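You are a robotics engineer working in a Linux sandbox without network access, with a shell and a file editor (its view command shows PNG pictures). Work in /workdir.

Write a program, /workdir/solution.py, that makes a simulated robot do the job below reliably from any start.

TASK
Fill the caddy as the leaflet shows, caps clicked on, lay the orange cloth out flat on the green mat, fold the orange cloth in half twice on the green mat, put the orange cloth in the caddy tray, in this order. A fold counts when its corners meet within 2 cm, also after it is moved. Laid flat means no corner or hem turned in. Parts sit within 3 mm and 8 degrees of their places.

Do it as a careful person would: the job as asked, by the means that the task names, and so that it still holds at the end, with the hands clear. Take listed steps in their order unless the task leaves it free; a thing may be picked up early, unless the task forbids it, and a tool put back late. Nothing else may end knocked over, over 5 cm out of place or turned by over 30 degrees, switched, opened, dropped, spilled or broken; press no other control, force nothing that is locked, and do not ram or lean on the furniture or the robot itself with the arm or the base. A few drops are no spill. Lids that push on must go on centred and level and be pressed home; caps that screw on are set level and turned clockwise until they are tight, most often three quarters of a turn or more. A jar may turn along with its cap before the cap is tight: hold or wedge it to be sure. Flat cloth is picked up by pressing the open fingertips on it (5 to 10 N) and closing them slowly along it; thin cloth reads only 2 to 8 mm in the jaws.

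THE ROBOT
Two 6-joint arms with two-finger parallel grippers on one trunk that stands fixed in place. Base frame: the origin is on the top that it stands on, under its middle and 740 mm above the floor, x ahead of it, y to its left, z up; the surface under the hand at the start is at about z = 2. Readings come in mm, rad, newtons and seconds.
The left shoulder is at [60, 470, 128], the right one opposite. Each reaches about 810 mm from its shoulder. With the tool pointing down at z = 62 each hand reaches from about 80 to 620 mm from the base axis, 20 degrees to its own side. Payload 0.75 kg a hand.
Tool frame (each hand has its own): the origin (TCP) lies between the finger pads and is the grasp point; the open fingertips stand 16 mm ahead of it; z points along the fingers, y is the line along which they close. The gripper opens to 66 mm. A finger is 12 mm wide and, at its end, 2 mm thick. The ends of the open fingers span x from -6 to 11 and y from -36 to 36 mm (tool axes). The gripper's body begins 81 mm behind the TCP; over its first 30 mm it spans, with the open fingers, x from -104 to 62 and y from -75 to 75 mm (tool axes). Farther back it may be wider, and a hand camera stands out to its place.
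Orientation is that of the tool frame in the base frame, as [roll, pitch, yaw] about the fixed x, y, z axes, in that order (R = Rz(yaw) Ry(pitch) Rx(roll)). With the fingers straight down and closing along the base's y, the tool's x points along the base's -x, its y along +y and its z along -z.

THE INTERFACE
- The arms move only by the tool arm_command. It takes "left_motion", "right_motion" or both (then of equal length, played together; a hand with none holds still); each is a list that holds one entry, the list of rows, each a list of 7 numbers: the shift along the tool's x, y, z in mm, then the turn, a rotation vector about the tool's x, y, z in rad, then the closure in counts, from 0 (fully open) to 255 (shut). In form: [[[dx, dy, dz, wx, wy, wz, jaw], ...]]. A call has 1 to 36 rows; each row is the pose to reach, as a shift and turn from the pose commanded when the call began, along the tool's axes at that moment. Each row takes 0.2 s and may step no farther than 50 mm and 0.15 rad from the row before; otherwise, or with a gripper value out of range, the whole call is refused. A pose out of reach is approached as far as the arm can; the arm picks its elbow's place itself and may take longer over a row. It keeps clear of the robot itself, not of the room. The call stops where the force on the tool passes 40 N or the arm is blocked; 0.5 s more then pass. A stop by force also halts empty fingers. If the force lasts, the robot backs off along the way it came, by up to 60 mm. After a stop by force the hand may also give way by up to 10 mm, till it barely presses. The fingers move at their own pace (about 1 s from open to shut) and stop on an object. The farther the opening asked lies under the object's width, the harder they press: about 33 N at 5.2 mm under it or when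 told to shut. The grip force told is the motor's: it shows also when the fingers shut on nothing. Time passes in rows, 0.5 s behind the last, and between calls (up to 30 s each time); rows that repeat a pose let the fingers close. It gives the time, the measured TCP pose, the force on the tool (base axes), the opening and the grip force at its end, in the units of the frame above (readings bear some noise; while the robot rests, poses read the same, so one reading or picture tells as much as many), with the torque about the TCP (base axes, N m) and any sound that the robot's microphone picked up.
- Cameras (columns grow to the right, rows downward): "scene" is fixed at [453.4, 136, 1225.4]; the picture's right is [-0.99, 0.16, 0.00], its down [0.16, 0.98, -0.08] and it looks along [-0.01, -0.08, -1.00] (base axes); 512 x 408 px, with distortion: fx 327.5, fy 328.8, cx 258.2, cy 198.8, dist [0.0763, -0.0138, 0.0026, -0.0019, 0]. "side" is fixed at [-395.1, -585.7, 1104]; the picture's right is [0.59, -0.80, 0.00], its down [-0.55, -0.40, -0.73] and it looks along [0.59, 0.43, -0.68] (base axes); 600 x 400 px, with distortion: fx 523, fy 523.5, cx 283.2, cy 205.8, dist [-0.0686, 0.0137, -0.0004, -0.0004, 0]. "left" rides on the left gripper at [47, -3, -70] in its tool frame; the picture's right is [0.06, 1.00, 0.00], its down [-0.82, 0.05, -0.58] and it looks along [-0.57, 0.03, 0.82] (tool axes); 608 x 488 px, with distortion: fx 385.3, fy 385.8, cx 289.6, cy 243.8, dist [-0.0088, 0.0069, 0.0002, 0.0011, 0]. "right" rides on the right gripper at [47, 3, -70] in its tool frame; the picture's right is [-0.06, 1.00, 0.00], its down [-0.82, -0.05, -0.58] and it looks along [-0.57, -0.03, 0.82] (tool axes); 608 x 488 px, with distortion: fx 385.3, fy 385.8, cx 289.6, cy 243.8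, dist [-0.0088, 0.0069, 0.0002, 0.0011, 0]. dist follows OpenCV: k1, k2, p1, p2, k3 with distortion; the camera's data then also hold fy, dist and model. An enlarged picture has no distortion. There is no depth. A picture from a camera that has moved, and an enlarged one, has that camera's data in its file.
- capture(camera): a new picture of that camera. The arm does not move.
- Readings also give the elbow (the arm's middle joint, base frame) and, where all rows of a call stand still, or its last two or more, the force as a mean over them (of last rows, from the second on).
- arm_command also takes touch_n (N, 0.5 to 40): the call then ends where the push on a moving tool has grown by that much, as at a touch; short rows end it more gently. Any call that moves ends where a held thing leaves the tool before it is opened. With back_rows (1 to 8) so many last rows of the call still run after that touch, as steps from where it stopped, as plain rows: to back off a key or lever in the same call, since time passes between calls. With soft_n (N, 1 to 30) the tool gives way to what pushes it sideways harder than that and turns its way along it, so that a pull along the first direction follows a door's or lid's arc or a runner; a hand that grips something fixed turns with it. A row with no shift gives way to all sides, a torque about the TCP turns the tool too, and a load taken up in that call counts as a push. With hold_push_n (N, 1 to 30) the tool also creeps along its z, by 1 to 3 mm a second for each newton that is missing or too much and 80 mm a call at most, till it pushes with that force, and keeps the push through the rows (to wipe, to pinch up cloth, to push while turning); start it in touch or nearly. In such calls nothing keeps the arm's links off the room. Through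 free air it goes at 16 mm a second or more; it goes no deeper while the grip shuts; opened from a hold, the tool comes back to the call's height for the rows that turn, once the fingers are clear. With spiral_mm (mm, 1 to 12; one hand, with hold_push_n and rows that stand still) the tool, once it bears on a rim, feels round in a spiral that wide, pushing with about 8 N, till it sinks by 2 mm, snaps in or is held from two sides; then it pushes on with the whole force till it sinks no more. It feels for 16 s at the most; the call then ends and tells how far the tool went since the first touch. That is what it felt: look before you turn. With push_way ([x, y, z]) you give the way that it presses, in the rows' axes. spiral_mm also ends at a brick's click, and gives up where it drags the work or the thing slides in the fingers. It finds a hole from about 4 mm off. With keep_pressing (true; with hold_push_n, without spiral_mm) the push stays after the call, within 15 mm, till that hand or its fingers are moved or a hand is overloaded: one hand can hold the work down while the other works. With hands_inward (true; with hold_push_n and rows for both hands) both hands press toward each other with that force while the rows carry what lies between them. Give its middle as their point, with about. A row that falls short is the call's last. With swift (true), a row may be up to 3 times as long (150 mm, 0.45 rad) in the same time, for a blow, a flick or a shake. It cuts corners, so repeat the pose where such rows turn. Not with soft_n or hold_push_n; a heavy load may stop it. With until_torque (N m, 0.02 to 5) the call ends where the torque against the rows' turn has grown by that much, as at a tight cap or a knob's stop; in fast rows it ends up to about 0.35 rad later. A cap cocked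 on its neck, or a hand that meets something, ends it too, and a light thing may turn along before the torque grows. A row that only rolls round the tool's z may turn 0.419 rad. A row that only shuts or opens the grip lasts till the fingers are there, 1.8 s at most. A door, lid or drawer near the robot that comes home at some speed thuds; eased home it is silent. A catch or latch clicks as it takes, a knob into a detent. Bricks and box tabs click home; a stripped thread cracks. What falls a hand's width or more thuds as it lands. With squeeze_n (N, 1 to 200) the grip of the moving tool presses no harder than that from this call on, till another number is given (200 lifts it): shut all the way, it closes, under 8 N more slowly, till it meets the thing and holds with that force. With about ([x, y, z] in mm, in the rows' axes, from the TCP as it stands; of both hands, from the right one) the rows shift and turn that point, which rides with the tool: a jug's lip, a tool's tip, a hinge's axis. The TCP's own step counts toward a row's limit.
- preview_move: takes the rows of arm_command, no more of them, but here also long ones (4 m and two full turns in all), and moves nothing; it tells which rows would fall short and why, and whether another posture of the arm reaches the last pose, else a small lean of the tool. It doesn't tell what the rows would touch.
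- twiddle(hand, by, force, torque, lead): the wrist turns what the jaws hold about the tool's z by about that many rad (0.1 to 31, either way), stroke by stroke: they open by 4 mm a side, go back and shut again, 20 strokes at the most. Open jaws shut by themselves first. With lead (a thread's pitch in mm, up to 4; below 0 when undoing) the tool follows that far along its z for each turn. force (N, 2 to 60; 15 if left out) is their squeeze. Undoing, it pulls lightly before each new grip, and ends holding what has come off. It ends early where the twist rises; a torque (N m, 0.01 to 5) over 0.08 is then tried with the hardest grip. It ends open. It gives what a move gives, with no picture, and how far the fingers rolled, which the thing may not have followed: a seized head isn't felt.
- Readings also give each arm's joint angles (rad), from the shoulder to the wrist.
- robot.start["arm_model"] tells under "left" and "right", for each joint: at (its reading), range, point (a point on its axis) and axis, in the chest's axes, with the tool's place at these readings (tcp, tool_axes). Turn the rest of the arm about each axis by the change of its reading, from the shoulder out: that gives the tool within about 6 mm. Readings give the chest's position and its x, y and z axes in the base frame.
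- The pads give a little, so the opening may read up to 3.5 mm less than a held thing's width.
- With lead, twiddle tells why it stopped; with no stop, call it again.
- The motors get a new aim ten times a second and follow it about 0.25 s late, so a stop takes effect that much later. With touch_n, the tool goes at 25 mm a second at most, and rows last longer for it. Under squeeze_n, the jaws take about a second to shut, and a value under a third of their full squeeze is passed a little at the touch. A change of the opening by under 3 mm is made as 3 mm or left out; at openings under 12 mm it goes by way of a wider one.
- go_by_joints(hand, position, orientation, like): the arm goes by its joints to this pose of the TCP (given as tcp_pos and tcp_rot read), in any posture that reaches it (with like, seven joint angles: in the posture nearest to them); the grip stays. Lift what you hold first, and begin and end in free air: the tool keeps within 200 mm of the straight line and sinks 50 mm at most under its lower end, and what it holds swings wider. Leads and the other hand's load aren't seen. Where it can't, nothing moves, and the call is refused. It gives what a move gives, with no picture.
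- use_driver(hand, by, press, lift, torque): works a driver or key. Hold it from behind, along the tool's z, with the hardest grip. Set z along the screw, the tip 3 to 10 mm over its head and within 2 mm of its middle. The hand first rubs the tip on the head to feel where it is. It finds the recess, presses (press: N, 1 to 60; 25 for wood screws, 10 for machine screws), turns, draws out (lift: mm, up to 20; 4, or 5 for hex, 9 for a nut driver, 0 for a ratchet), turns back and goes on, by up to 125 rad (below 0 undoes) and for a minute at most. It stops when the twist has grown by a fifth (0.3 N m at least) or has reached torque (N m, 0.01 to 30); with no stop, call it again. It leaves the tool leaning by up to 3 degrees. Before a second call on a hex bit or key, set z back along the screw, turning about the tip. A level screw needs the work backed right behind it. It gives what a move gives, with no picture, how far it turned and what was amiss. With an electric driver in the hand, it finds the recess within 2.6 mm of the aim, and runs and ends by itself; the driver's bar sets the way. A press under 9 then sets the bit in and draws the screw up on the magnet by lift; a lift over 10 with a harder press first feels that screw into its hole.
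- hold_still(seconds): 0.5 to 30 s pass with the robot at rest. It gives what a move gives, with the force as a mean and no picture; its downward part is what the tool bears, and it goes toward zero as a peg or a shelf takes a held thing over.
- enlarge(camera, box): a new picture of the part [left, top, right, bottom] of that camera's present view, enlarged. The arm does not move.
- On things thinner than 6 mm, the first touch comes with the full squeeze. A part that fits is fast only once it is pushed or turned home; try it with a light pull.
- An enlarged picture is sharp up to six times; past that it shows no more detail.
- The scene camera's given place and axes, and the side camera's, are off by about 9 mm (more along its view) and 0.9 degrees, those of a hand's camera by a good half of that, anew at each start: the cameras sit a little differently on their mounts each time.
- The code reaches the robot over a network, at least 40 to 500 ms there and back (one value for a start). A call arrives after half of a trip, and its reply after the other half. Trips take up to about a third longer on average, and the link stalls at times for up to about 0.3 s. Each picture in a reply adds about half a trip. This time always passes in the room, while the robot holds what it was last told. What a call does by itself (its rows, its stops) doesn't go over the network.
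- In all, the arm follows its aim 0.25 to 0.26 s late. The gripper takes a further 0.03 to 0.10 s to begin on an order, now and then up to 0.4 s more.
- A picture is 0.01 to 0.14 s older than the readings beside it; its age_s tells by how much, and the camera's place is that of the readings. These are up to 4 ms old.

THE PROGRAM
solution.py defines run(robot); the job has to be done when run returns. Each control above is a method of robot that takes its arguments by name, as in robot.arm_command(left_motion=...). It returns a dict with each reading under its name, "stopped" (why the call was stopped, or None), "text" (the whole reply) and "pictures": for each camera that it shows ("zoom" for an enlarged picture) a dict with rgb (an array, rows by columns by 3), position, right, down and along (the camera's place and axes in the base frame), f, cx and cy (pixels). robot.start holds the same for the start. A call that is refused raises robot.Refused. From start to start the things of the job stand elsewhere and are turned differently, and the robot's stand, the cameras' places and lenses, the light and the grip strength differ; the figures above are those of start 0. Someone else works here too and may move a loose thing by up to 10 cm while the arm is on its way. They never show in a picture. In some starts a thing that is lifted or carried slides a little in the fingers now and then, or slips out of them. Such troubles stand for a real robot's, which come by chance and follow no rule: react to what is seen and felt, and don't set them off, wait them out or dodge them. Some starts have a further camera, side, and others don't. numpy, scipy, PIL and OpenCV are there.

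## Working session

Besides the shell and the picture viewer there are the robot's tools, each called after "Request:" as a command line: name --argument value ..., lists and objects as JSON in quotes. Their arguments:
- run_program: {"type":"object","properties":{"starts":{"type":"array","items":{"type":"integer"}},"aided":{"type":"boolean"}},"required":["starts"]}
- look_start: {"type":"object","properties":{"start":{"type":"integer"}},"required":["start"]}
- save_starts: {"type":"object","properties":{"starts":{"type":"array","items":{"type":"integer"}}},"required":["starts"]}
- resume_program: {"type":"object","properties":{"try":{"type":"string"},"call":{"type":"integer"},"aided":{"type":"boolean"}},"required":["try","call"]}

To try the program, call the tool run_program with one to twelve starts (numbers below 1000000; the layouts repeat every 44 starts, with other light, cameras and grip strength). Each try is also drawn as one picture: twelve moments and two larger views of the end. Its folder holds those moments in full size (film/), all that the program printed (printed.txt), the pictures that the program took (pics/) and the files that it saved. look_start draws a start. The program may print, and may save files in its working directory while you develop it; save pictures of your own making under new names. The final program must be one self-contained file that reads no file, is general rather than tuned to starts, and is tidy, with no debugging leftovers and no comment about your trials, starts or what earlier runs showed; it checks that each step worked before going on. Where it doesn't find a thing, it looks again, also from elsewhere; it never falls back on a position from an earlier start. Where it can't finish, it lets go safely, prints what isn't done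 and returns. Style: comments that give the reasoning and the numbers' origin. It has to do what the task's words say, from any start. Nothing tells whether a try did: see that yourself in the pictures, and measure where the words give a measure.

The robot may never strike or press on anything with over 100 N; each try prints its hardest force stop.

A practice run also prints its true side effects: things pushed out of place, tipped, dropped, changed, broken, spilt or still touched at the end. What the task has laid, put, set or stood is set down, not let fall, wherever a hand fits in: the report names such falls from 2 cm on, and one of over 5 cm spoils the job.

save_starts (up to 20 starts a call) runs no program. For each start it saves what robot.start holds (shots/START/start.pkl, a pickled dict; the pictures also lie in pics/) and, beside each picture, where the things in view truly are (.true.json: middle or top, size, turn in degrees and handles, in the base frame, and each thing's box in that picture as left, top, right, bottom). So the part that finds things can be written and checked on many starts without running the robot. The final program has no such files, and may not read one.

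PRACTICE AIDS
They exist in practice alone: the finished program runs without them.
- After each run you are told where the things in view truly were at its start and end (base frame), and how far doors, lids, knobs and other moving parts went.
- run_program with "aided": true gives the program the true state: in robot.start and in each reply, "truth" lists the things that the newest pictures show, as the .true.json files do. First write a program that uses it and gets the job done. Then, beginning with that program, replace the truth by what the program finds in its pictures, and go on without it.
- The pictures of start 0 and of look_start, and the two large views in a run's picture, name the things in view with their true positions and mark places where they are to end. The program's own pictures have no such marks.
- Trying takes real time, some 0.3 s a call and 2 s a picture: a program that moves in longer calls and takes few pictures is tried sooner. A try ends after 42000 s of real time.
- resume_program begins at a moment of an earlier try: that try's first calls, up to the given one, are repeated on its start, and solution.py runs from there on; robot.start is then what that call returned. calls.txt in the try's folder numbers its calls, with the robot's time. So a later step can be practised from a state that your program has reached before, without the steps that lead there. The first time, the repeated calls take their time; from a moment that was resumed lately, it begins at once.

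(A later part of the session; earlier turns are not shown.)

Request:
run_program --starts '[44,45,48,51,53,56,58,63,71,77,79,85]' --aided true

```text
start 44: the program ran to its end; ended at 776 s after 517 calls; force stops 0; side effects: none; picture: runs/062_start44/film.png
truly, at the start (base frame, mm): screen spray middle [521.0, 206.0, 45.0], turned 75.0 degrees; putty pot middle [591.0, 72.0, 22.0], turned -143.0 degrees; red dust brush middle [535.0, 291.0, 39.0], turned -65.0 degrees; yellow swab tube middle [616.0, 315.0, 35.0], turned 80.0 degrees; teal spray cap middle [651.0, 364.0, 13.0], turned 139.0 degrees; purple pot cap middle [592.0, 160.0, 5.0], turned -45.0 degrees; black tube cap middle [646.0, 234.0, 7.0], turned 14.0 degrees; orange cloth middle [360.0, -372.0, 21.0], its own corners [[334.0, -402.0, 1.0], [409.0, -457.0, 1.0], [375.0, -459.0, 14.0], [321.0, -250.0, 1.0]], 24% lying open; green mat top [374.0, -40.0, 2.0], turned -90.0 degrees; caddy tray top [306.0, 280.0, 4.0], turned -90.0 degrees; test charger middle [345.0, 795.0, 19.0], turned -90.0 degrees; yellow mended phone middle [467.0, 755.0, 77.0], turned -90.0 degrees; green mended phone middle [467.0, 675.0, 77.0], turned -90.0 degrees; blue mended phone middle [467.0, 835.0, 77.0], turned -90.0 degrees; charging lead plug middle [282.0, 602.0, 4.0], turned 0.0 degrees; charging lead plug middle [324.0, 602.0, 4.0], turned 0.0 degrees
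truly, at the end (base frame, mm): screen spray middle [521.0, 206.0, 45.0], turned 75.0 degrees; putty pot middle [591.0, 72.0, 22.0], turned -143.0 degrees; red dust brush middle [535.0, 291.0, 39.0], turned -65.0 degrees; yellow swab tube middle [616.0, 315.0, 35.0], turned 80.0 degrees; teal spray cap middle [651.0, 364.0, 13.0], turned 139.0 degrees; purple pot cap middle [592.0, 160.0, 5.0], turned -45.0 degrees; black tube cap middle [646.0, 234.0, 7.0], turned 14.0 degrees; orange cloth middle [448.0, -102.0, 6.0], its own corners [[520.0, -181.0, 7.0], [509.0, -181.0, 4.0], [487.0, -158.0, 3.0], [492.0, -162.0, 3.0]], 30% lying open; green mat top [374.0, -40.0, 2.0], turned -90.0 degrees; caddy tray top [305.0, 283.0, 4.0], turned -91.0 degrees; white charging lead middle [303.0, 494.0, 2.0]; care caddy middle [336.0, 282.0, 12.0], turned -91.0 degrees; white charging lead middle [381.0, 494.0, 2.0]; white charging lead middle [225.0, 494.0, 2.0]; black mended phone middle [467.0, 595.0, 77.0], turned -90.0 degrees; charging lead plug middle [324.0, 602.0, 4.0], turned 0.0 degrees

start 45: the program ran to its end; ended at 809 s after 578 calls; force stops 0; side effects: none; picture: runs/062_start45/film.png
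truly, at the start (base frame, mm): screen spray middle [573.0, 208.0, 45.0], turned 158.0 degrees; putty pot middle [521.0, 388.0, 22.0], turned 178.0 degrees; red dust brush middle [519.0, 222.0, 39.0], turned -114.0 degrees; yellow swab tube middle [658.0, 302.0, 35.0], turned -37.0 degrees; teal spray cap middle [674.0, 209.0, 13.0], turned -160.0 degrees; purple pot cap middle [593.0, 134.0, 5.0], turned -78.0 degrees; black tube cap middle [538.0, 264.0, 7.0], turned -82.0 degrees; orange cloth middle [294.0, -382.0, 20.0], its own corners [[276.0, -410.0, 1.0], [361.0, -462.0, 1.0], [296.0, -453.0, 14.0], [293.0, -292.0, 1.0]], 20% lying open; green mat top [374.0, -40.0, 2.0], turned -90.0 degrees; caddy tray top [306.0, 280.0, 4.0], turned -90.0 degrees; test charger middle [345.0, 795.0, 19.0], turned -90.0 degrees; yellow mended phone middle [467.0, 755.0, 77.0], turned -90.0 degrees; green mended phone middle [467.0, 675.0, 77.0], turned -90.0 degrees; blue mended phone middle [467.0, 835.0, 77.0], turned -90.0 degrees; charging lead plug middle [324.0, 602.0, 4.0], turned 0.0 degrees; charging lead plug middle [282.0, 602.0, 4.0], turned 0.0 degrees
truly, at the end (base frame, mm): screen spray middle [573.0, 208.0, 45.0], turned 158.0 degrees; putty pot middle [521.0, 388.0, 22.0], turned 178.0 degrees; red dust brush middle [519.0, 222.0, 39.0], turned -114.0 degrees; yellow swab tube middle [658.0, 302.0, 35.0], turned -37.0 degrees; teal spray cap middle [674.0, 209.0, 13.0], turned -160.0 degrees; purple pot cap middle [593.0, 134.0, 5.0], turned -78.0 degrees; black tube cap middle [538.0, 264.0, 7.0], turned -82.0 degrees; orange cloth middle [308.0, 293.0, 8.0], its own corners [[263.0, 211.0, 11.0], [257.0, 217.0, 8.0], [257.0, 219.0, 5.0], [253.0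, 225.0, 8.0]], 26% lying open; green mat top [374.0, -40.0, 2.0], turned -90.0 degrees; caddy tray top [305.0, 283.0, 4.0], turned -91.0 degrees; white charging lead middle [303.0, 494.0, 2.0]; white charging lead middle [225.0, 494.0, 2.0]; care caddy middle [336.0, 283.0, 12.0], turned -91.0 degrees; white charging lead middle [381.0, 494.0, 2.0]; black mended phone middle [467.0, 595.0, 77.0], turned -90.0 degrees; charging lead plug middle [282.0, 602.0, 4.0], turned 0.0 degrees

start 48: the program ran to its end; ended at 485 s after 300 calls; force stops 0; side effects: none; picture: runs/062_start48/film.png
truly, at the start (base frame, mm): screen spray middle [591.0, 235.0, 45.0], turned 178.0 degrees; putty pot middle [669.0, 275.0, 22.0], turned -3.0 degrees; red dust brush middle [560.0, 317.0, 39.0], turned -81.0 degrees; yellow swab tube middle [461.0, 411.0, 35.0], turned 150.0 degrees; teal spray cap middle [656.0, -19.0, 13.0], turned -50.0 degrees; purple pot cap middle [680.0, 442.0, 5.0], turned -62.0 degrees; black tube cap middle [689.0, 157.0, 7.0], turned 75.0 degrees; orange cloth middle [283.0, -396.0, 15.0], its own corners [[262.0, -416.0, 1.0], [351.0, -465.0, 1.0], [293.0, -464.0, 33.0], [276.0, -298.0, 1.0]], 21% lying open; green mat top [374.0, -40.0, 2.0], turned -90.0 degrees; caddy tray top [306.0, 280.0, 4.0], turned -90.0 degrees; yellow mended phone middle [467.0, 755.0, 77.0], turned -90.0 degrees; green mended phone middle [467.0, 675.0, 77.0], turned -90.0 degrees; test charger middle [345.0, 795.0, 19.0], turned -90.0 degrees; blue mended phone middle [467.0, 835.0, 77.0], turned -90.0 degrees; black mended phone middle [467.0, 595.0, 77.0], turned -90.0 degrees; charging lead plug middle [324.0, 602.0, 4.0], turned 0.0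 degrees
truly, at the end (base frame, mm): screen spray middle [591.0, 235.0, 45.0], turned 178.0 degrees; putty pot middle [669.0, 275.0, 22.0], turned -3.0 degrees; red dust brush middle [560.0, 317.0, 39.0], turned -81.0 degrees; yellow swab tube middle [461.0, 411.0, 35.0], turned 150.0 degrees; teal spray cap middle [656.0, -19.0, 13.0], turned -50.0 degrees; purple pot cap middle [680.0, 442.0, 5.0], turned -62.0 degrees; black tube cap middle [689.0, 157.0, 7.0], turned 75.0 degrees; orange cloth middle [310.0, 292.0, 7.0], its own corners [[265.0, 211.0, 8.0], [270.0, 212.0, 13.0], [276.0, 211.0, 12.0], [265.0, 212.0, 11.0]], 26% lying open; green mat top [374.0, -40.0, 2.0], turned -90.0 degrees; caddy tray top [305.0, 282.0, 4.0], turned -90.0 degrees; white charging lead middle [303.0, 494.0, 2.0]; white charging lead middle [225.0, 494.0, 2.0]; care caddy middle [336.0, 282.0, 12.0], turned -90.0 degrees; white charging lead middle [381.0, 494.0, 2.0]; black mended phone middle [467.0, 595.0, 77.0], turned -90.0 degrees; charging lead plug middle [282.0, 602.0, 4.0], turned 0.0 degrees

start 51: the program ran to its end; ended at 671 s after 405 calls; force stops 0; side effects: none; picture: runs/062_start51/film.png
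truly, at the start (base frame, mm): screen spray middle [516.0, 224.0, 45.0], turned 170.0 degrees; putty pot middle [618.0, 28.0, 22.0], turned -177.0 degrees; red dust brush middle [602.0, 236.0, 39.0], turned -61.0 degrees; yellow swab tube middle [598.0, 448.0, 35.0], turned 93.0 degrees; teal spray cap middle [697.0, 256.0, 13.0], turned -52.0 degrees; purple pot cap middle [524.0, 317.0, 5.0], turned 71.0 degrees; black tube cap middle [540.0, 388.0, 7.0], turned -141.0 degrees; orange cloth middle [391.0, -390.0, 26.0], its own corners [[351.0, -417.0, 1.0], [417.0, -475.0, 16.0], [384.0, -468.0, 29.0], [425.0, -294.0, 3.0]], 18% lying open; green mat top [374.0, -40.0, 2.0], turned -90.0 degrees; caddy tray top [306.0, 280.0, 4.0], turned -90.0 degrees; test charger middle [345.0, 795.0, 19.0], turned -90.0 degrees; yellow mended phone middle [467.0, 755.0, 77.0], turned -90.0 degrees; green mended phone middle [467.0, 675.0, 77.0], turned -90.0 degrees; blue mended phone middle [467.0, 835.0, 77.0], turned -90.0 degrees; charging lead plug middle [282.0, 602.0, 4.0], turned 0.0 degrees; charging lead plug middle [324.0, 602.0, 4.0], turned 0.0 degrees
truly, at the end (base frame, mm): screen spray middle [516.0, 224.0, 45.0], turned 170.0 degrees; putty pot middle [618.0, 28.0, 22.0], turned -177.0 degrees; red dust brush middle [602.0, 236.0, 39.0], turned -61.0 degrees; yellow swab tube middle [598.0, 448.0, 35.0], turned 93.0 degrees; teal spray cap middle [697.0, 256.0, 13.0], turned -52.0 degrees; purple pot cap middle [524.0, 317.0, 5.0], turned 71.0 degrees; black tube cap middle [540.0, 388.0, 7.0], turned -141.0 degrees; orange cloth middle [350.0, 16.0, 15.0], its own corners [[296.0, -125.0, 11.0], [383.0, 58.0, 3.0], [351.0, 112.0, 3.0], [313.0,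 20.0, 11.0]], 27% lying open; green mat top [374.0, -40.0, 2.0], turned -90.0 degrees; caddy tray top [306.0, 280.0, 4.0], turned -90.0 degrees; white charging lead middle [303.0, 494.0, 2.0]; care caddy middle [337.0, 280.0, 12.0], turned -90.0 degrees; white charging lead middle [225.0, 494.0, 2.0]; white charging lead middle [381.0, 494.0, 2.0]; black mended phone middle [467.0, 595.0, 77.0], turned -90.0 degrees; charging lead plug middle [282.0, 602.0, 4.0], turned 0.0 degrees

start 53: the program ran to its end; ended at 375 s after 239 calls; force stops 0; side effects: none; picture: runs/062_start53/film.png
truly, at the start (base frame, mm): screen spray middle [560.0, 211.0, 45.0], turned -65.0 degrees; putty pot middle [559.0, 459.0, 22.0], turned -73.0 degrees; red dust brush middle [542.0, 346.0, 39.0], turned -116.0 degrees; yellow swab tube middle [657.0, 203.0, 35.0], turned 74.0 degrees; teal spray cap middle [474.0, 450.0, 13.0], turned -63.0 degrees; purple pot cap middle [633.0, 7.0, 5.0], turned -84.0 degrees; black tube cap middle [635.0, 327.0, 7.0], turned 54.0 degrees; orange cloth middle [354.0, -392.0, 23.0], its own corners [[329.0, -436.0, 1.0], [405.0, -491.0, 1.0], [346.0, -469.0, 20.0], [328.0, -303.0, 1.0]], 21% lying open; green mat top [374.0, -40.0, 2.0], turned -90.0 degrees; caddy tray top [306.0, 280.0, 4.0], turned -90.0 degrees; test charger middle [345.0, 795.0, 19.0], turned -90.0 degrees; yellow mended phone middle [467.0, 755.0, 77.0], turned -90.0 degrees; green mended phone middle [467.0, 675.0, 77.0], turned -90.0 degrees; blue mended phone middle [467.0, 835.0, 77.0], turned -90.0 degrees; charging lead plug middle [282.0, 602.0, 4.0], turned 0.0 degrees; charging lead plug middle [246.0, 602.0, 4.0], turned 0.0 degrees
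truly, at the end (base frame, mm): screen spray middle [560.0, 211.0, 45.0], turned -65.0 degrees; putty pot middle [559.0, 459.0, 22.0], turned -73.0 degrees; red dust brush middle [542.0, 346.0, 39.0], turned -116.0 degrees; yellow swab tube middle [657.0, 203.0, 35.0], turned 74.0 degrees; teal spray cap middle [474.0, 450.0, 13.0], turned -63.0 degrees; purple pot cap middle [633.0, 7.0, 5.0], turned -84.0 degrees; black tube cap middle [635.0, 327.0, 7.0], turned 54.0 degrees; orange cloth middle [310.0, 291.0, 8.0], its own corners [[268.0, 207.0, 5.0], [262.0, 212.0, 6.0], [262.0, 211.0, 5.0], [257.0, 221.0, 10.0]], 26% lying open; green mat top [374.0, -40.0, 2.0], turned -90.0 degrees; caddy tray top [305.0, 281.0, 4.0], turned -90.0 degrees; white charging lead middle [303.0, 494.0, 2.0]; care caddy middle [336.0, 281.0, 12.0], turned -90.0 degrees; white charging lead middle [225.0, 494.0, 2.0]; white charging lead middle [381.0, 494.0, 2.0]; black mended phone middle [467.0, 595.0, 77.0], turned -90.0 degrees; charging lead plug middle [282.0, 602.0, 4.0], turned 0.0 degrees

start 56: the program ran to its end; ended at 418 s after 232 calls; force stops 0; side effects: none; picture: runs/062_start56/film.png
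truly, at the start (base frame, mm): screen spray middle [616.0, 228.0, 45.0], turned 159.0 degrees; putty pot middle [510.0, 449.0, 22.0], turned -47.0 degrees; red dust brush middle [582.0, 306.0, 39.0], turned -69.0 degrees; yellow swab tube middle [664.0, 219.0, 35.0], turned -93.0 degrees; teal spray cap middle [691.0, 88.0, 13.0], turned 166.0 degrees; purple pot cap middle [677.0, 414.0, 5.0], turned -131.0 degrees; black tube cap middle [516.0, 287.0, 7.0], turned -22.0 degrees; orange cloth middle [324.0, -394.0, 20.0], its own corners [[300.0, -422.0, 1.0], [392.0, -484.0, 1.0], [327.0, -466.0, 33.0], [297.0, -273.0, 17.0]], 26% lying open; green mat top [374.0, -40.0, 2.0], turned -90.0 degrees; caddy tray top [306.0, 280.0, 4.0], turned -90.0 degrees; yellow mended phone middle [467.0, 755.0, 77.0], turned -90.0 degrees; test charger middle [345.0, 795.0, 19.0], turned -90.0 degrees; green mended phone middle [467.0, 675.0, 77.0], turned -90.0 degrees; blue mended phone middle [467.0, 835.0, 77.0], turned -90.0 degrees; black mended phone middle [467.0, 595.0, 77.0], turned -90.0 degrees; charging lead plug middle [324.0, 602.0, 4.0], turned 0.0 degrees
truly, at the end (base frame, mm): screen spray middle [616.0, 228.0, 45.0], turned 159.0 degrees; putty pot middle [510.0, 449.0, 22.0], turned -47.0 degrees; red dust brush middle [582.0, 306.0, 39.0], turned -69.0 degrees; yellow swab tube middle [664.0, 219.0, 35.0], turned -93.0 degrees; teal spray cap middle [691.0, 88.0, 13.0], turned 166.0 degrees; purple pot cap middle [677.0, 414.0, 5.0], turned -131.0 degrees; black tube cap middle [516.0, 287.0, 7.0], turned -22.0 degrees; orange cloth middle [303.0, 301.0, 8.0], its own corners [[256.0, 209.0, 5.0], [260.0, 234.0, 6.0], [260.0, 237.0, 5.0], [254.0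, 209.0, 6.0]], 28% lying open; green mat top [374.0, -40.0, 2.0], turned -90.0 degrees; caddy tray top [305.0, 282.0, 4.0], turned -90.0 degrees; white charging lead middle [303.0, 494.0, 2.0]; white charging lead middle [225.0, 494.0, 2.0]; care caddy middle [336.0, 282.0, 12.0], turned -90.0 degrees; white charging lead middle [381.0, 494.0, 2.0]; black mended phone middle [467.0, 595.0, 77.0], turned -90.0 degrees; charging lead plug middle [282.0, 602.0, 4.0], turned 0.0 degrees

start 58: the program ran to its end; ended at 807 s after 554 calls; force stops 0; side effects: none; picture: runs/062_start58/film.png
truly, at the start (base frame, mm): screen spray middle [506.0, 259.0, 45.0], turned -78.0 degrees; putty pot middle [670.0, 296.0, 22.0], turned 136.0 degrees; red dust brush middle [524.0, 202.0, 39.0], turned -87.0 degrees; yellow swab tube middle [524.0, 508.0, 35.0], turned 11.0 degrees; teal spray cap middle [695.0, 86.0, 13.0], turned -30.0 degrees; purple pot cap middle [565.0, 392.0, 5.0], turned 52.0 degrees; black tube cap middle [594.0, 86.0, 7.0], turned 19.0 degrees; orange cloth middle [421.0, -372.0, 23.0], its own corners [[379.0, -409.0, 1.0], [418.0, -478.0, 1.0], [376.0, -410.0, 45.0], [470.0, -321.0, 1.0]], 19% lying open; green mat top [374.0, -40.0, 2.0], turned -90.0 degrees; caddy tray top [306.0, 280.0, 4.0], turned -90.0 degrees; yellow mended phone middle [467.0, 755.0, 77.0], turned -90.0 degrees; green mended phone middle [467.0, 675.0, 77.0], turned -90.0 degrees; test charger middle [345.0, 795.0, 19.0], turned -90.0 degrees; blue mended phone middle [467.0, 835.0, 77.0], turned -90.0 degrees; black mended phone middle [467.0, 595.0, 77.0], turned -90.0 degrees; charging lead plug middle [324.0, 602.0, 4.0], turned 0.0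 degrees
truly, at the end (base frame, mm): screen spray middle [506.0, 259.0, 45.0], turned -78.0 degrees; putty pot middle [670.0, 296.0, 22.0], turned 136.0 degrees; red dust brush middle [524.0, 202.0, 39.0], turned -87.0 degrees; yellow swab tube middle [524.0, 508.0, 35.0], turned 11.0 degrees; teal spray cap middle [695.0, 86.0, 13.0], turned -30.0 degrees; purple pot cap middle [565.0, 392.0, 5.0], turned 52.0 degrees; black tube cap middle [594.0, 86.0, 7.0], turned 19.0 degrees; orange cloth middle [313.0, -81.0, 6.0], its own corners [[183.0, 55.0, 6.0], [203.0, -190.0, 3.0], [441.0, -226.0, 4.0], [428.0, 37.0, 15.0]], 84% lying open; green mat top [374.0, -40.0, 2.0], turned -90.0 degrees; caddy tray top [306.0, 280.0, 4.0], turned -90.0 degrees; white charging lead middle [303.0, 494.0, 2.0]; white charging lead middle [225.0, 494.0, 2.0]; white charging lead middle [381.0, 494.0, 2.0]; care caddy middle [337.0, 280.0, 12.0], turned -90.0 degrees; black mended phone middle [467.0, 595.0, 77.0], turned -90.0 degrees; charging lead plug middle [324.0, 602.0, 4.0], turned 0.0 degrees

start 63: the program ran to its end; ended at 352 s after 238 calls; force stops 0; side effects: none; picture: runs/062_start63/film.png
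truly, at the start (base frame, mm): screen spray middle [699.0, 282.0, 45.0], turned 176.0 degrees; putty pot middle [658.0, 363.0, 22.0], turned -29.0 degrees; red dust brush middle [547.0, 262.0, 39.0], turned -75.0 degrees; yellow swab tube middle [509.0, 251.0, 35.0], turned -173.0 degrees; teal spray cap middle [502.0, 379.0, 13.0], turned 120.0 degrees; purple pot cap middle [485.0, 478.0, 5.0], turned -19.0 degrees; black tube cap middle [686.0, 82.0, 7.0], turned 86.0 degrees; orange cloth middle [356.0, -383.0, 25.0], its own corners [[329.0, -424.0, 1.0], [412.0, -464.0, 1.0], [356.0, -461.0, 21.0], [365.0, -308.0, 1.0]], 20% lying open; green mat top [374.0, -40.0, 2.0], turned -90.0 degrees; caddy tray top [306.0, 280.0, 4.0], turned -90.0 degrees; test charger middle [345.0, 795.0, 19.0], turned -90.0 degrees; yellow mended phone middle [467.0, 755.0, 77.0], turned -90.0 degrees; green mended phone middle [467.0, 675.0, 77.0], turned -90.0 degrees; blue mended phone middle [467.0, 835.0, 77.0], turned -90.0 degrees; charging lead plug middle [282.0, 602.0, 4.0], turned 0.0 degrees; charging lead plug middle [324.0, 602.0, 4.0], turned 0.0 degrees
truly, at the end (base frame, mm): screen spray middle [699.0, 282.0, 45.0], turned 176.0 degrees; putty pot middle [658.0, 363.0, 22.0], turned -29.0 degrees; red dust brush middle [547.0, 262.0, 39.0], turned -75.0 degrees; yellow swab tube middle [509.0, 251.0, 35.0], turned -173.0 degrees; teal spray cap middle [502.0, 379.0, 13.0], turned 120.0 degrees; purple pot cap middle [485.0, 478.0, 5.0], turned -19.0 degrees; black tube cap middle [686.0, 82.0, 7.0], turned 86.0 degrees; orange cloth middle [311.0, 290.0, 7.0], its own corners [[263.0, 211.0, 10.0], [264.0, 209.0, 7.0], [265.0, 209.0, 6.0], [264.0, 212.0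, 5.0]], 26% lying open; green mat top [374.0, -40.0, 2.0], turned -90.0 degrees; caddy tray top [305.0, 281.0, 4.0], turned -90.0 degrees; white charging lead middle [303.0, 494.0, 2.0]; white charging lead middle [225.0, 494.0, 2.0]; care caddy middle [336.0, 281.0, 12.0], turned -90.0 degrees; white charging lead middle [381.0, 494.0, 2.0]; black mended phone middle [467.0, 595.0, 77.0], turned -90.0 degrees; charging lead plug middle [282.0, 602.0, 4.0], turned 0.0 degrees

start 71: the program ran to its end; ended at 388 s after 244 calls; force stops 0; side effects: none; picture: runs/062_start71/film.png
truly, at the start (base frame, mm): screen spray middle [500.0, 492.0, 45.0], turned 132.0 degrees; putty pot middle [608.0, 113.0, 22.0], turned -172.0 degrees; red dust brush middle [520.0, 355.0, 39.0], turned -75.0 degrees; yellow swab tube middle [602.0, 309.0, 35.0], turned -153.0 degrees; teal spray cap middle [517.0, 272.0, 13.0], turned 170.0 degrees; purple pot cap middle [655.0, 300.0, 5.0], turned -179.0 degrees; black tube cap middle [577.0, 251.0, 7.0], turned -88.0 degrees; orange cloth middle [366.0, -406.0, 23.0], its own corners [[333.0, -420.0, 1.0], [386.0, -494.0, 1.0], [337.0, -472.0, 7.0], [424.0, -341.0, 2.0]], 19% lying open; green mat top [374.0, -40.0, 2.0], turned -90.0 degrees; caddy tray top [306.0, 280.0, 4.0], turned -90.0 degrees; care caddy middle [337.0, 280.0, 12.0], turned -90.0 degrees; caddy leaflet middle [646.0, -285.0, 133.0], turned -90.0 degrees; white charging lead middle [303.0, 494.0, 2.0]; white charging lead middle [225.0, 494.0, 2.0]; white charging lead middle [381.0, 494.0, 2.0]
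truly, at the end (base frame, mm): screen spray middle [500.0, 492.0, 45.0], turned 132.0 degrees; putty pot middle [608.0, 113.0, 22.0], turned -172.0 degrees; red dust brush middle [520.0, 355.0, 39.0], turned -75.0 degrees; yellow swab tube middle [602.0, 309.0, 35.0], turned -153.0 degrees; teal spray cap middle [517.0, 272.0, 13.0], turned 170.0 degrees; purple pot cap middle [655.0, 300.0, 5.0], turned -179.0 degrees; black tube cap middle [577.0, 251.0, 7.0], turned -88.0 degrees; orange cloth middle [307.0, 286.0, 7.0], its own corners [[251.0, 212.0, 11.0], [255.0, 209.0, 7.0], [254.0, 213.0, 7.0], [255.0, 211.0, 7.0]], 26% lying open; green mat top [374.0, -40.0, 2.0], turned -90.0 degrees; caddy tray top [306.0, 281.0, 4.0], turned -90.0 degrees; white charging lead middle [303.0, 494.0, 2.0]; white charging lead middle [225.0, 494.0, 2.0]; white charging lead middle [381.0, 494.0, 2.0]; care caddy middle [337.0, 281.0, 12.0], turned -90.0 degrees; black mended phone middle [467.0, 595.0, 77.0], turned -90.0 degrees; charging lead plug middle [282.0, 602.0, 4.0], turned 0.0 degrees

start 77: the program ran to its end; ended at 418 s after 252 calls; force stops 0; side effects: none; picture: runs/062_start77/film.png
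truly, at the start (base frame, mm): screen spray middle [662.0, 202.0, 45.0], turned -75.0 degrees; putty pot middle [614.0, 20.0, 22.0], turned 114.0 degrees; red dust brush middle [595.0, 236.0, 39.0], turned -57.0 degrees; yellow swab tube middle [582.0, 329.0, 35.0], turned -79.0 degrees; teal spray cap middle [538.0, 298.0, 13.0], turned -145.0 degrees; purple pot cap middle [594.0, 176.0, 5.0], turned 117.0 degrees; black tube cap middle [510.0, 179.0, 7.0], turned -174.0 degrees; orange cloth middle [391.0, -422.0, 23.0], its own corners [[361.0, -463.0, 1.0], [447.0, -511.0, 1.0], [380.0, -492.0, 32.0], [401.0, -375.0, 1.0]], 19% lying open; green mat top [374.0, -90.0, 2.0], turned -90.0 degrees; caddy tray top [306.0, 230.0, 4.0], turned -90.0 degrees; yellow mended phone middle [467.0, 705.0, 77.0], turned -90.0 degrees; test charger middle [345.0, 745.0, 19.0], turned -90.0 degrees; blue mended phone middle [467.0, 785.0, 77.0], turned -90.0 degrees; green mended phone middle [467.0, 625.0, 77.0], turned -90.0 degrees; white mended phone middle [467.0, 865.0, 77.0], turned -90.0 degrees; black mended phone middle [467.0, 545.0, 77.0], turned -90.0 degrees
truly, at the end (base frame, mm): screen spray middle [662.0, 202.0, 45.0], turned -75.0 degrees; putty pot middle [614.0, 20.0, 22.0], turned 114.0 degrees; red dust brush middle [595.0, 236.0, 39.0], turned -57.0 degrees; yellow swab tube middle [582.0, 329.0, 35.0], turned -79.0 degrees; teal spray cap middle [538.0, 298.0, 13.0], turned -145.0 degrees; purple pot cap middle [594.0, 176.0, 5.0], turned 117.0 degrees; black tube cap middle [510.0, 179.0, 7.0], turned -174.0 degrees; orange cloth middle [310.0, 247.0, 8.0], its own corners [[266.0, 163.0, 5.0], [285.0, 166.0, 6.0], [255.0, 168.0, 5.0],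 [269.0, 171.0, 17.0]], 26% lying open; green mat top [374.0, -90.0, 2.0], turned -90.0 degrees; caddy tray top [304.0, 234.0, 4.0], turned -91.0 degrees; white charging lead middle [303.0, 444.0, 2.0]; white charging lead middle [381.0, 444.0, 2.0]; white charging lead middle [225.0, 444.0, 2.0]; black mended phone middle [467.0, 545.0, 77.0], turned -90.0 degrees; charging lead plug middle [324.0, 552.0, 4.0], turned 0.0 degrees; charging lead plug middle [282.0, 552.0, 4.0], turned 0.0 degrees

start 79: the program ran to its end; ended at 370 s after 237 calls; force stops 0; side effects: none; picture: runs/062_start79/film.png
truly, at the start (base frame, mm): screen spray middle [451.0, 414.0, 45.0], turned 34.0 degrees; putty pot middle [571.0, 286.0, 22.0], turned 131.0 degrees; red dust brush middle [499.0, 149.0, 39.0], turned -86.0 degrees; yellow swab tube middle [643.0, 376.0, 35.0], turned 136.0 degrees; teal spray cap middle [540.0, 384.0, 13.0], turned 49.0 degrees; purple pot cap middle [562.0, 190.0, 5.0], turned -5.0 degrees; black tube cap middle [576.0, 131.0, 7.0], turned 7.0 degrees; orange cloth middle [304.0, -434.0, 22.0], its own corners [[253.0, -460.0, 1.0], [313.0, -541.0, 1.0], [268.0, -475.0, 41.0], [351.0, -341.0, 1.0]], 21% lying open; green mat top [374.0, -90.0, 2.0], turned -90.0 degrees; caddy tray top [306.0, 230.0, 4.0], turned -90.0 degrees; yellow mended phone middle [467.0, 705.0, 77.0], turned -90.0 degrees; test charger middle [345.0, 745.0, 19.0], turned -90.0 degrees; blue mended phone middle [467.0, 785.0, 77.0], turned -90.0 degrees; green mended phone middle [467.0, 625.0, 77.0], turned -90.0 degrees; white mended phone middle [467.0, 865.0, 77.0], turned -90.0 degrees; black mended phone middle [467.0, 545.0, 77.0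], turned -90.0 degrees
truly, at the end (base frame, mm): screen spray middle [451.0, 414.0, 45.0], turned 34.0 degrees; putty pot middle [571.0, 286.0, 22.0], turned 131.0 degrees; red dust brush middle [499.0, 149.0, 39.0], turned -86.0 degrees; yellow swab tube middle [643.0, 376.0, 35.0], turned 136.0 degrees; teal spray cap middle [540.0, 384.0, 13.0], turned 49.0 degrees; purple pot cap middle [562.0, 190.0, 5.0], turned -5.0 degrees; black tube cap middle [576.0, 131.0, 7.0], turned 7.0 degrees; orange cloth middle [313.0, 244.0, 8.0], its own corners [[281.0, 160.0, 8.0], [270.0, 163.0, 6.0], [269.0, 163.0, 5.0], [278.0, 159.0, 11.0]], 25% lying open; green mat top [374.0, -90.0, 2.0], turned -90.0 degrees; caddy tray top [305.0, 232.0, 4.0], turned -90.0 degrees; white charging lead middle [303.0, 444.0, 2.0]; white charging lead middle [225.0, 444.0, 2.0]; white charging lead middle [381.0, 444.0, 2.0]; black mended phone middle [467.0, 545.0, 77.0], turned -90.0 degrees; charging lead plug middle [282.0, 552.0, 4.0], turned 0.0 degrees; charging lead plug middle [324.0, 552.0, 4.0], turned 0.0 degrees

start 85: the program ran to its end; ended at 362 s after 237 calls; force stops 0; side effects: none; picture: runs/062_start85/film.png
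truly, at the start (base frame, mm): screen spray middle [654.0, 309.0, 45.0], turned -7.0 degrees; putty pot middle [511.0, 250.0, 22.0], turned -37.0 degrees; red dust brush middle [630.0, 246.0, 39.0], turned -73.0 degrees; yellow swab tube middle [670.0, 234.0, 35.0], turned -17.0 degrees; teal spray cap middle [516.0, 396.0, 13.0], turned -121.0 degrees; purple pot cap middle [634.0, -8.0, 5.0], turned 64.0 degrees; black tube cap middle [611.0, 174.0, 7.0], turned 124.0 degrees; orange cloth middle [323.0, -357.0, 20.0], its own corners [[299.0, -374.0, 1.0], [364.0, -440.0, 1.0], [323.0, -443.0, 4.0], [269.0, -260.0, 1.0]], 22% lying open; green mat top [374.0, -40.0, 2.0], turned -90.0 degrees; caddy tray top [306.0, 280.0, 4.0], turned -90.0 degrees; test charger middle [345.0, 795.0, 19.0], turned -90.0 degrees; yellow mended phone middle [467.0, 755.0, 77.0], turned -90.0 degrees; green mended phone middle [467.0, 675.0, 77.0], turned -90.0 degrees; blue mended phone middle [467.0, 835.0, 77.0], turned -90.0 degrees; charging lead plug middle [282.0, 602.0, 4.0], turned 0.0 degrees; charging lead plug middle [324.0, 602.0, 4.0], turned 0.0 degrees
truly, at the end (base frame, mm): screen spray middle [654.0, 309.0, 45.0], turned -7.0 degrees; putty pot middle [511.0, 250.0, 22.0], turned -37.0 degrees; red dust brush middle [630.0, 246.0, 39.0], turned -73.0 degrees; yellow swab tube middle [670.0, 234.0, 35.0], turned -17.0 degrees; teal spray cap middle [516.0, 396.0, 13.0], turned -121.0 degrees; purple pot cap middle [634.0, -8.0, 5.0], turned 64.0 degrees; black tube cap middle [611.0, 174.0, 7.0], turned 124.0 degrees; orange cloth middle [309.0, 289.0, 7.0], its own corners [[264.0, 207.0, 7.0], [260.0, 208.0, 8.0], [258.0, 214.0, 5.0], [259.0, 213.0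, 6.0]], 26% lying open; green mat top [374.0, -40.0, 2.0], turned -90.0 degrees; caddy tray top [305.0, 281.0, 4.0], turned -90.0 degrees; white charging lead middle [303.0, 494.0, 2.0]; white charging lead middle [225.0, 494.0, 2.0]; white charging lead middle [381.0, 494.0, 2.0]; care caddy middle [336.0, 281.0, 12.0], turned -90.0 degrees; black mended phone middle [467.0, 595.0, 77.0], turned -90.0 degrees; charging lead plug middle [282.0, 602.0, 4.0], turned 0.0 degrees
```

```bash
cd /workdir; python3 kl.py 062 all 2>&1 | cut -c1-1100 | head -14; for s in 44 45 48 51 53 56 58 63 71 77 79 85; do grep '^K ' runs/062_start$s/out.txt | tail -1 | cut -d'|' -f1 | tr '\n' ' '; done
```

```text
44  #38[0.23/0.24] trailc1:3. far0.8/247-c3:4 far0.6/249Tc3:4.t233/205 #74[0.42/0.44] trailc0:14. far0.6/315Tc2:3.t321/275 wipec1:9 apex0.8c3:11.t222/216 #137[0.93/0.94] SMOOTH #153[0.96/0.96] SMOOTH #167[0.97/0.98] SMOOTH #180[0.98/0.99] FLAT. box [284. 143.] fill 0.978 hidden 56 box [146. 147.] fill 0.930 hidden 0 box [160. 141.] fill 0.892 hidden 0 !the layers of the cloth do not l #297[0.26/0.28]. !the cloth lay out of the right h #319[0.18/0.21] trailc3:130. far1.8/215-c1:5 far1.7/238Tc1:9.t257/198 #357[0.49/0.5] trailc3:4. far1.5/323Tc1:9.t329/283 wipec0:6 apex3.2c0:10.t222/209 #421[0.93/0.95] SMOOTH #436[0.96/0.98] SMOOTH #451[0.97/0.98] FLAT. box [280. 146.] fill 0.952 hidden 52 box [169. 161.] fill 0.786 hidden 0 !the layers of the cloth do not l #512[0.29/0.3] trailc2:108 NOTDONE 1
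45  #38[0.18/0.2] trailc1:2. far0.6/309Tc3:1.t331/274 wipec0:19 apex1.5c0:19.t215/204 #103[0.95/0.97] SMOOTH #119[0.97/0.98] SMOOTH #137[0.97/0.99] FLAT. box [284. 144.] fill 0.957 hidden 18 box [148. 140.] fill 0.954 hidden 0 box [147. 134.] fill 0.942 hidden 0 OUT104 !the cloth lies over the tray's r #275[0.24/0.26]. !the cloth lay out of the right h #297[0.26/0.29] trailc0:83. far2.2/272Tc2:6.t291/217 wipec1:4 apex0.7c1:4.t314/186 #375[0.38/0.41] trailc1:5. far0.4/333Tc3:2.t332/299 wipec0:3 apex0.5c0:3.t227/217 #439[0.94/0.96] SMOOTH #453[0.96/0.97] SMOOTH #471[0.97/0.98] FLAT. box [280. 142.] fill 0.952 hidden 13 box [143. 140.] fill 0.951 hidden 0 box [144. 137.] fill 0.942 hidden 0 OUT89 DONE
48  #38[0.19/0.21] trailc1:3. far1.1/257Sc3:7x !a hand has no room there #76[0.32/0.34] trailc3:6. far1.8/299Tc1:13.t332/270 wipec2:2 apex0.2c2:3.t226/209 #142[0.93/0.95] SMOOTH #158[0.96/0.98] SMOOTH #176[0.97/0.99] SMOOTH #191[0.97/0.98] FLAT. box [280. 146.] fill 0.958 hidden 34 box [142. 140.] fill 0.970 hidden 0 box [146. 132.] fill 0.966 hidden 0 OUT96 DONE
51  #38[0.15/0.18] trailc1:16. far2.5/233-c3:26 far4.2/246Tc3:26.t238/204 #74[0.30/0.31] trailc3:27. far5.0/321Tc1:27.t331/297 wipec2:4 apex0.3c2:2.t248/225 #142[0.92/0.94] trailc0:18. far1.1/303Tc2:2x.t317/264 wipec3:40 apex6.1c3:40.t172/169 #209[0.62/0.65] trailc0:12. far6.6/334Tc2:5.t326/282 wipec3:35 apex3.1c3:36.t211/191 #276[0.71/0.74] trailc0:10. far3.7/326Tc2:2.t330/272 wipec3:30 apex1.2c3:17.t200/181 #342[0.64/0.66] trailc0:9. far6.7/300Tc2:12.t309/260 wipec3:31 apex7.0c2:17 !a hand has no room there #400[0.24/0.27] trailc2:62 NOTDONE 1
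53  #38[0.17/0.21] trailc1:3. far0.7/301Tc3:2.t324/263 wipec2:2 apex0.5c0:4.t231/216 #105[0.94/0.96] SMOOTH #121[0.96/0.97] SMOOTH #139[0.97/0.98] FLAT.. box [279. 145.] fill 0.969 hidden 54 box [138. 136.] fill 0.955 hidden 0 box [146. 140.] fill 0.943 hidden 0 OUT94 DONE
56  #38[0.20/0.26] trailc1:4. far6.2/304Tc3:3.t317/251 wipec0:3 apex1.0c0:1.t217/184 #108[0.85/0.88] SMOOTH #124[0.97/0.98] SMOOTH #141[0.97/1.0] FLAT. box [280. 145.] fill 0.959 hidden 58 box [145. 151.] fill 0.914 hidden 0 box [153. 148.] fill 0.927 hidden 0 OUT95 DONE
58  #38[0.15/0.19] trailc1:3. far0.7/313Tc3:4.t329/268 wipec0:3 apex0.3c0:2.t229/200 #104[0.77/0.79] P(c2:2 c1:2).t235/215 #128[0.93/0.94] SMOOTH #146[0.95/0.97] SMOOTH #163[0.96/0.97] SMOOTH #178[0.97/0.98] FLAT. box [282. 144.] fill 0.965 hidden 42 box [149. 147.] fill 0.907 hidden 0 !the layers of the cloth do not l #246[0.26/0.28] trailc2:119. far1.2/260Tc0:2.t281/224 #280[0.69/0.7] trailc1:4. far1.1/309Tc3:22.t323/265 wipec0:7 apex1.3c0:7.t227/210 #348[0.93/0.94] SMOOTH #364[0.94/0.95] SMOOTH #382[0.96/0.98] SMOOTH #401[0.96/0.98] FLAT.. box [289. 146.] fill 0.924 hidden 30 box [162. 138.] fill 0.879 hidden 0 !the layers of the cloth do not l #478[0.26/0.28] trailc3:91. far7.3/245Tc0:3.t297/212 wipec1:9 apex4.1c1:18.t237/230 #548[0.81/0.84] trailc2:2 NOTDONE 1
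63  #38[0.16/0.2] trailc1:3. far0.6/348Tc0:5.t322/306 wipec1:12 apex1.5c1:13.t224/202 #99[0.93/0.95] SMOOTH #113[0.95/0.97] SMOOTH #131[0.96/0.98] SMOOTH #150[0.97/1.0] FLAT. box [282. 144.] fill 0.965 hidden 20 box [140. 138.] fill 0.948 hidden 0 box [146. 135.] fill 0.958 hidden 0 OUT93 DONE
71  #38[0.16/0.19] trailc1:3. far7.4/235Tc3:2.t253/209 #71[0.46/0.46] P(c3:60 c1:16).t262/242 #94[0.72/0.73] P(c0:5 c1:16).t254/236 #120[0.93/0.93] SMOOTH #136[0.97/0.97] SMOOTH #153[0.97/0.98] FLAT. box [283. 145.] fill 0.966 hidden 46 box [143. 145.] fill 0.943 hidden 0 box [145. 137.] fill 0.958 hidden 0 OUT85 DONE
77  #38[0.15/0.19] trailc1:3. far4.1/307Sc3:11.t325/266 wipec0:5 apex1.3c0:4.t240/203 #104[0.87/0.89] SMOOTH #120[0.95/0.97] SMOOTH #138[0.96/0.97] SMOOTH #154[0.96/0.98] FLAT.. box [281. 146.] fill 0.943 hidden 49 box [140. 138.] fill 0.946 hidden 0 box [151. 138.] fill 0.925 hidden 0 OUT97 DONE
79  #38[0.16/0.21] trailc1:4. far1.0/291Tc3:7.t323/256 wipec0:4 apex0.4c0:4.t226/213 #105[0.94/0.96] SMOOTH #120[0.96/0.97] SMOOTH #137[0.96/0.98] SMOOTH #153[0.97/0.98] FLAT. box [279. 146.] fill 0.958 hidden 43 box [145. 140.] fill 0.954 hidden 0 box [147. 136.] fill 0.940 hidden 0 OUT97 DONE
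85  #38[0.21/0.22] trailc3:2. far0.8/315Tc1:3.t333/273 wipec0:3 apex0.4c0:1.t244/224 #102[0.95/0.96] SMOOTH #117[0.97/0.98] SMOOTH #135[0.98/0.99] FLAT... box [283. 145.] fill 0.971 hidden 29 box [150. 142.] fill 0.949 hidden 0 box [145. 137.] fill 0.952 hidden 0 OUT91 DONE
K #512 t=769 w=5645  K #573 t=801 w=5837  K #295 t=476 w=2961  K #400 t=664 w=5046  K #234 t=366 w=2281  K #227 t=408 w=2408  K #548 t=797 w=5501  K #233 t=344 w=2122  K #239 t=380 w=2219  K #247 t=409 w=2436  K #232 t=362 w=2171  K #232 t=354 w=2209  
```

```bash
cd /workdir && python3 f3.py 062 2>&1 | cut -c1-200 | head -50; python3 f4.py 062 | cut -c1-200 | head -20
```

```text
062:44  F1 far  3  -2 near  5   0 M  27[  6  -1  4| 19 -16  3| 22 -15  5] T  22[  3   2  6| 18 -13  5| 18 -12  7]
062:44  F1 far  2  -2 near  0  -2 M  40[  5  -4  3| 33 -23  7| 22 -23  4]
062:45  F1 far -4  -5 near  0   2 M  18[ -1  -4  4| 17  -4  3| 15  -8  5] T  13[  1  -2  6|  8   9  8|  8   6  9]
062:45  F1 far -3  -2 near -1   0 M  20[  1  -1  4| 17   0  6| -1  -8  7] T  17[  2   0  8|  7   7 11| -5  -5  8]
062:48  F1 far -1  -3 near  4   5 M  15[  0  -3  6| 12  -1  4| 12  -8  6] T  12[ -1  -0 11| -2  11 12| -2   5 13]
062:53  F1 far -7  -2 near  2   1 M  14[ -3  -1  3| 11   2  3|  3  -3  9] T  18[ -1  -0  6|  3   7  5| -9  -7 10]
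062:56  F1 far -2  -4 near -1   0 M  42[  8  -7  3| 30 -24  3| 32 -27  3] T  29[  3   1  6| 28   2  5| 29  -0  6]
062:58  F1 far  4  -4 near  2   0 M  31[  5  -5  3| 29  -9  3| 23 -19 11]
062:58  F1 far-14  -2 near-29   9 M  65[-12  -4  4| 42  17 13|-21   2  8]
062:63  F1 far  5  -3 near  7   3 M  18[  5  -3  4| 13  -5  3| 15  -7  9] T   5[  3   2  6|  3   1  7|  1  -1 10]
062:71  F1 far -2  -3 near  4   3 M  18[ -2  -4  4| 16  -7  3| 10 -14  9] T   6[ -2  -1  7|  2   0  7| -0  -4 11]
062:77  F1 far  4  29 near  6  -6 M  30[ 15  26  3| 18   0  3| 14   7 13] T  30[ -4  30  6|  3  12  5| -6  13 17]
062:79  F1 far -3  -1 near  7   3 M  17[  0   0  4| 15  -1  3| 15  -6  8] T  13[ -0   1  6|  1  12  8|  2  10 11]
062:85  F1 far -1   0 near  4   0 M  20[  2   1  4| 20   0  3| 19  -3  3] T   9[  1   1  6|  6   7  7|  5   3  8]
062:44  seenerr   -6   3  drag   -4  -0  rel   -1  -0  held   44  29  land  -40  27  L3   49 -40   3  L4   52 -39   5  z0    3   3
062:44  seenerr   -4   2  drag   -3  -1  rel    0   0  held   27  32  land  -25  35  L3   52 -57   7  L4   41 -57   4  z0    3   3
062:45  seenerr   -0   2  drag   -4  -0  rel    0   0  held   40  33  land  -38  33  L3   51 -35   3  L4   49 -39   5  z0    7   3
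062:45  seenerr   -0   1  drag   -5  -0  rel    0   0  held   43  31  land  -43  32  L3   55 -30   6  L4   37 -39   7  z0    3   3
062:48  seenerr   -3   3  drag   -5  -1  rel    1   0  held   46  32  land  -43  31  L3   48 -30   4  L4   49 -37   6  z0    3   3
062:53  seenerr   -0   1  drag   -2  -0  rel    0   0  held   26  35  land  -24  35  L3   33 -32   3  L4   25 -37   9  z0    3   3
062:56  seenerr   -2   4  drag   -4  -1  rel    0   0  held   34  29  land  -31  30  L3   56 -49   3  L4   59 -52   3  z0    3   3
062:58  seenerr   -6   3  drag   -4  -0  rel    0   0  held   29  34  land  -27  34  L3   46 -40   3  L4   41 -50  11  z0    3   7
062:58  seenerr   -3   1  drag   -3  -0  rel    0   0  held   28  33  land  -27  33  L3   62 -15  13  L4   -0 -31   8  z0    6  14
062:63  seenerr   -5   2  drag   -4  -1  rel    0   0  held   28  33  land  -22  35  L3   27 -39   3  L4   29 -41   9  z0    8   3
062:71  seenerr   -4   3  drag   -2  -0  rel    0   0  held   35  30  land  -32  32  L3   42 -36   3  L4   37 -43   9  z0    9   3
062:77  seenerr   -5  -1  drag   -6  -1  rel    0   0  held   27  34  land  -27  36  L3   34 -37   3  L4   29 -31  13  z0    4  14
062:79  seenerr   -1   2  drag   -2  -1  rel    0   0  held   27  29  land  -26  30  L3   38 -29   3  L4   38 -34   8  z0    3   4
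062:85  seenerr   -2  -1  drag   -5  -2  rel    0   0  held   27  29  land  -23  29  L3   36 -32   3  L4   35 -35   3  z0    3   3
  -3   2  -4  -1  -0   0  33  32 -31  32  44 -37   4  40 -41   7   4   4
   2   1   1   1   0   0   7   2   7   3   9   8   1   9   7   3   2   3
```

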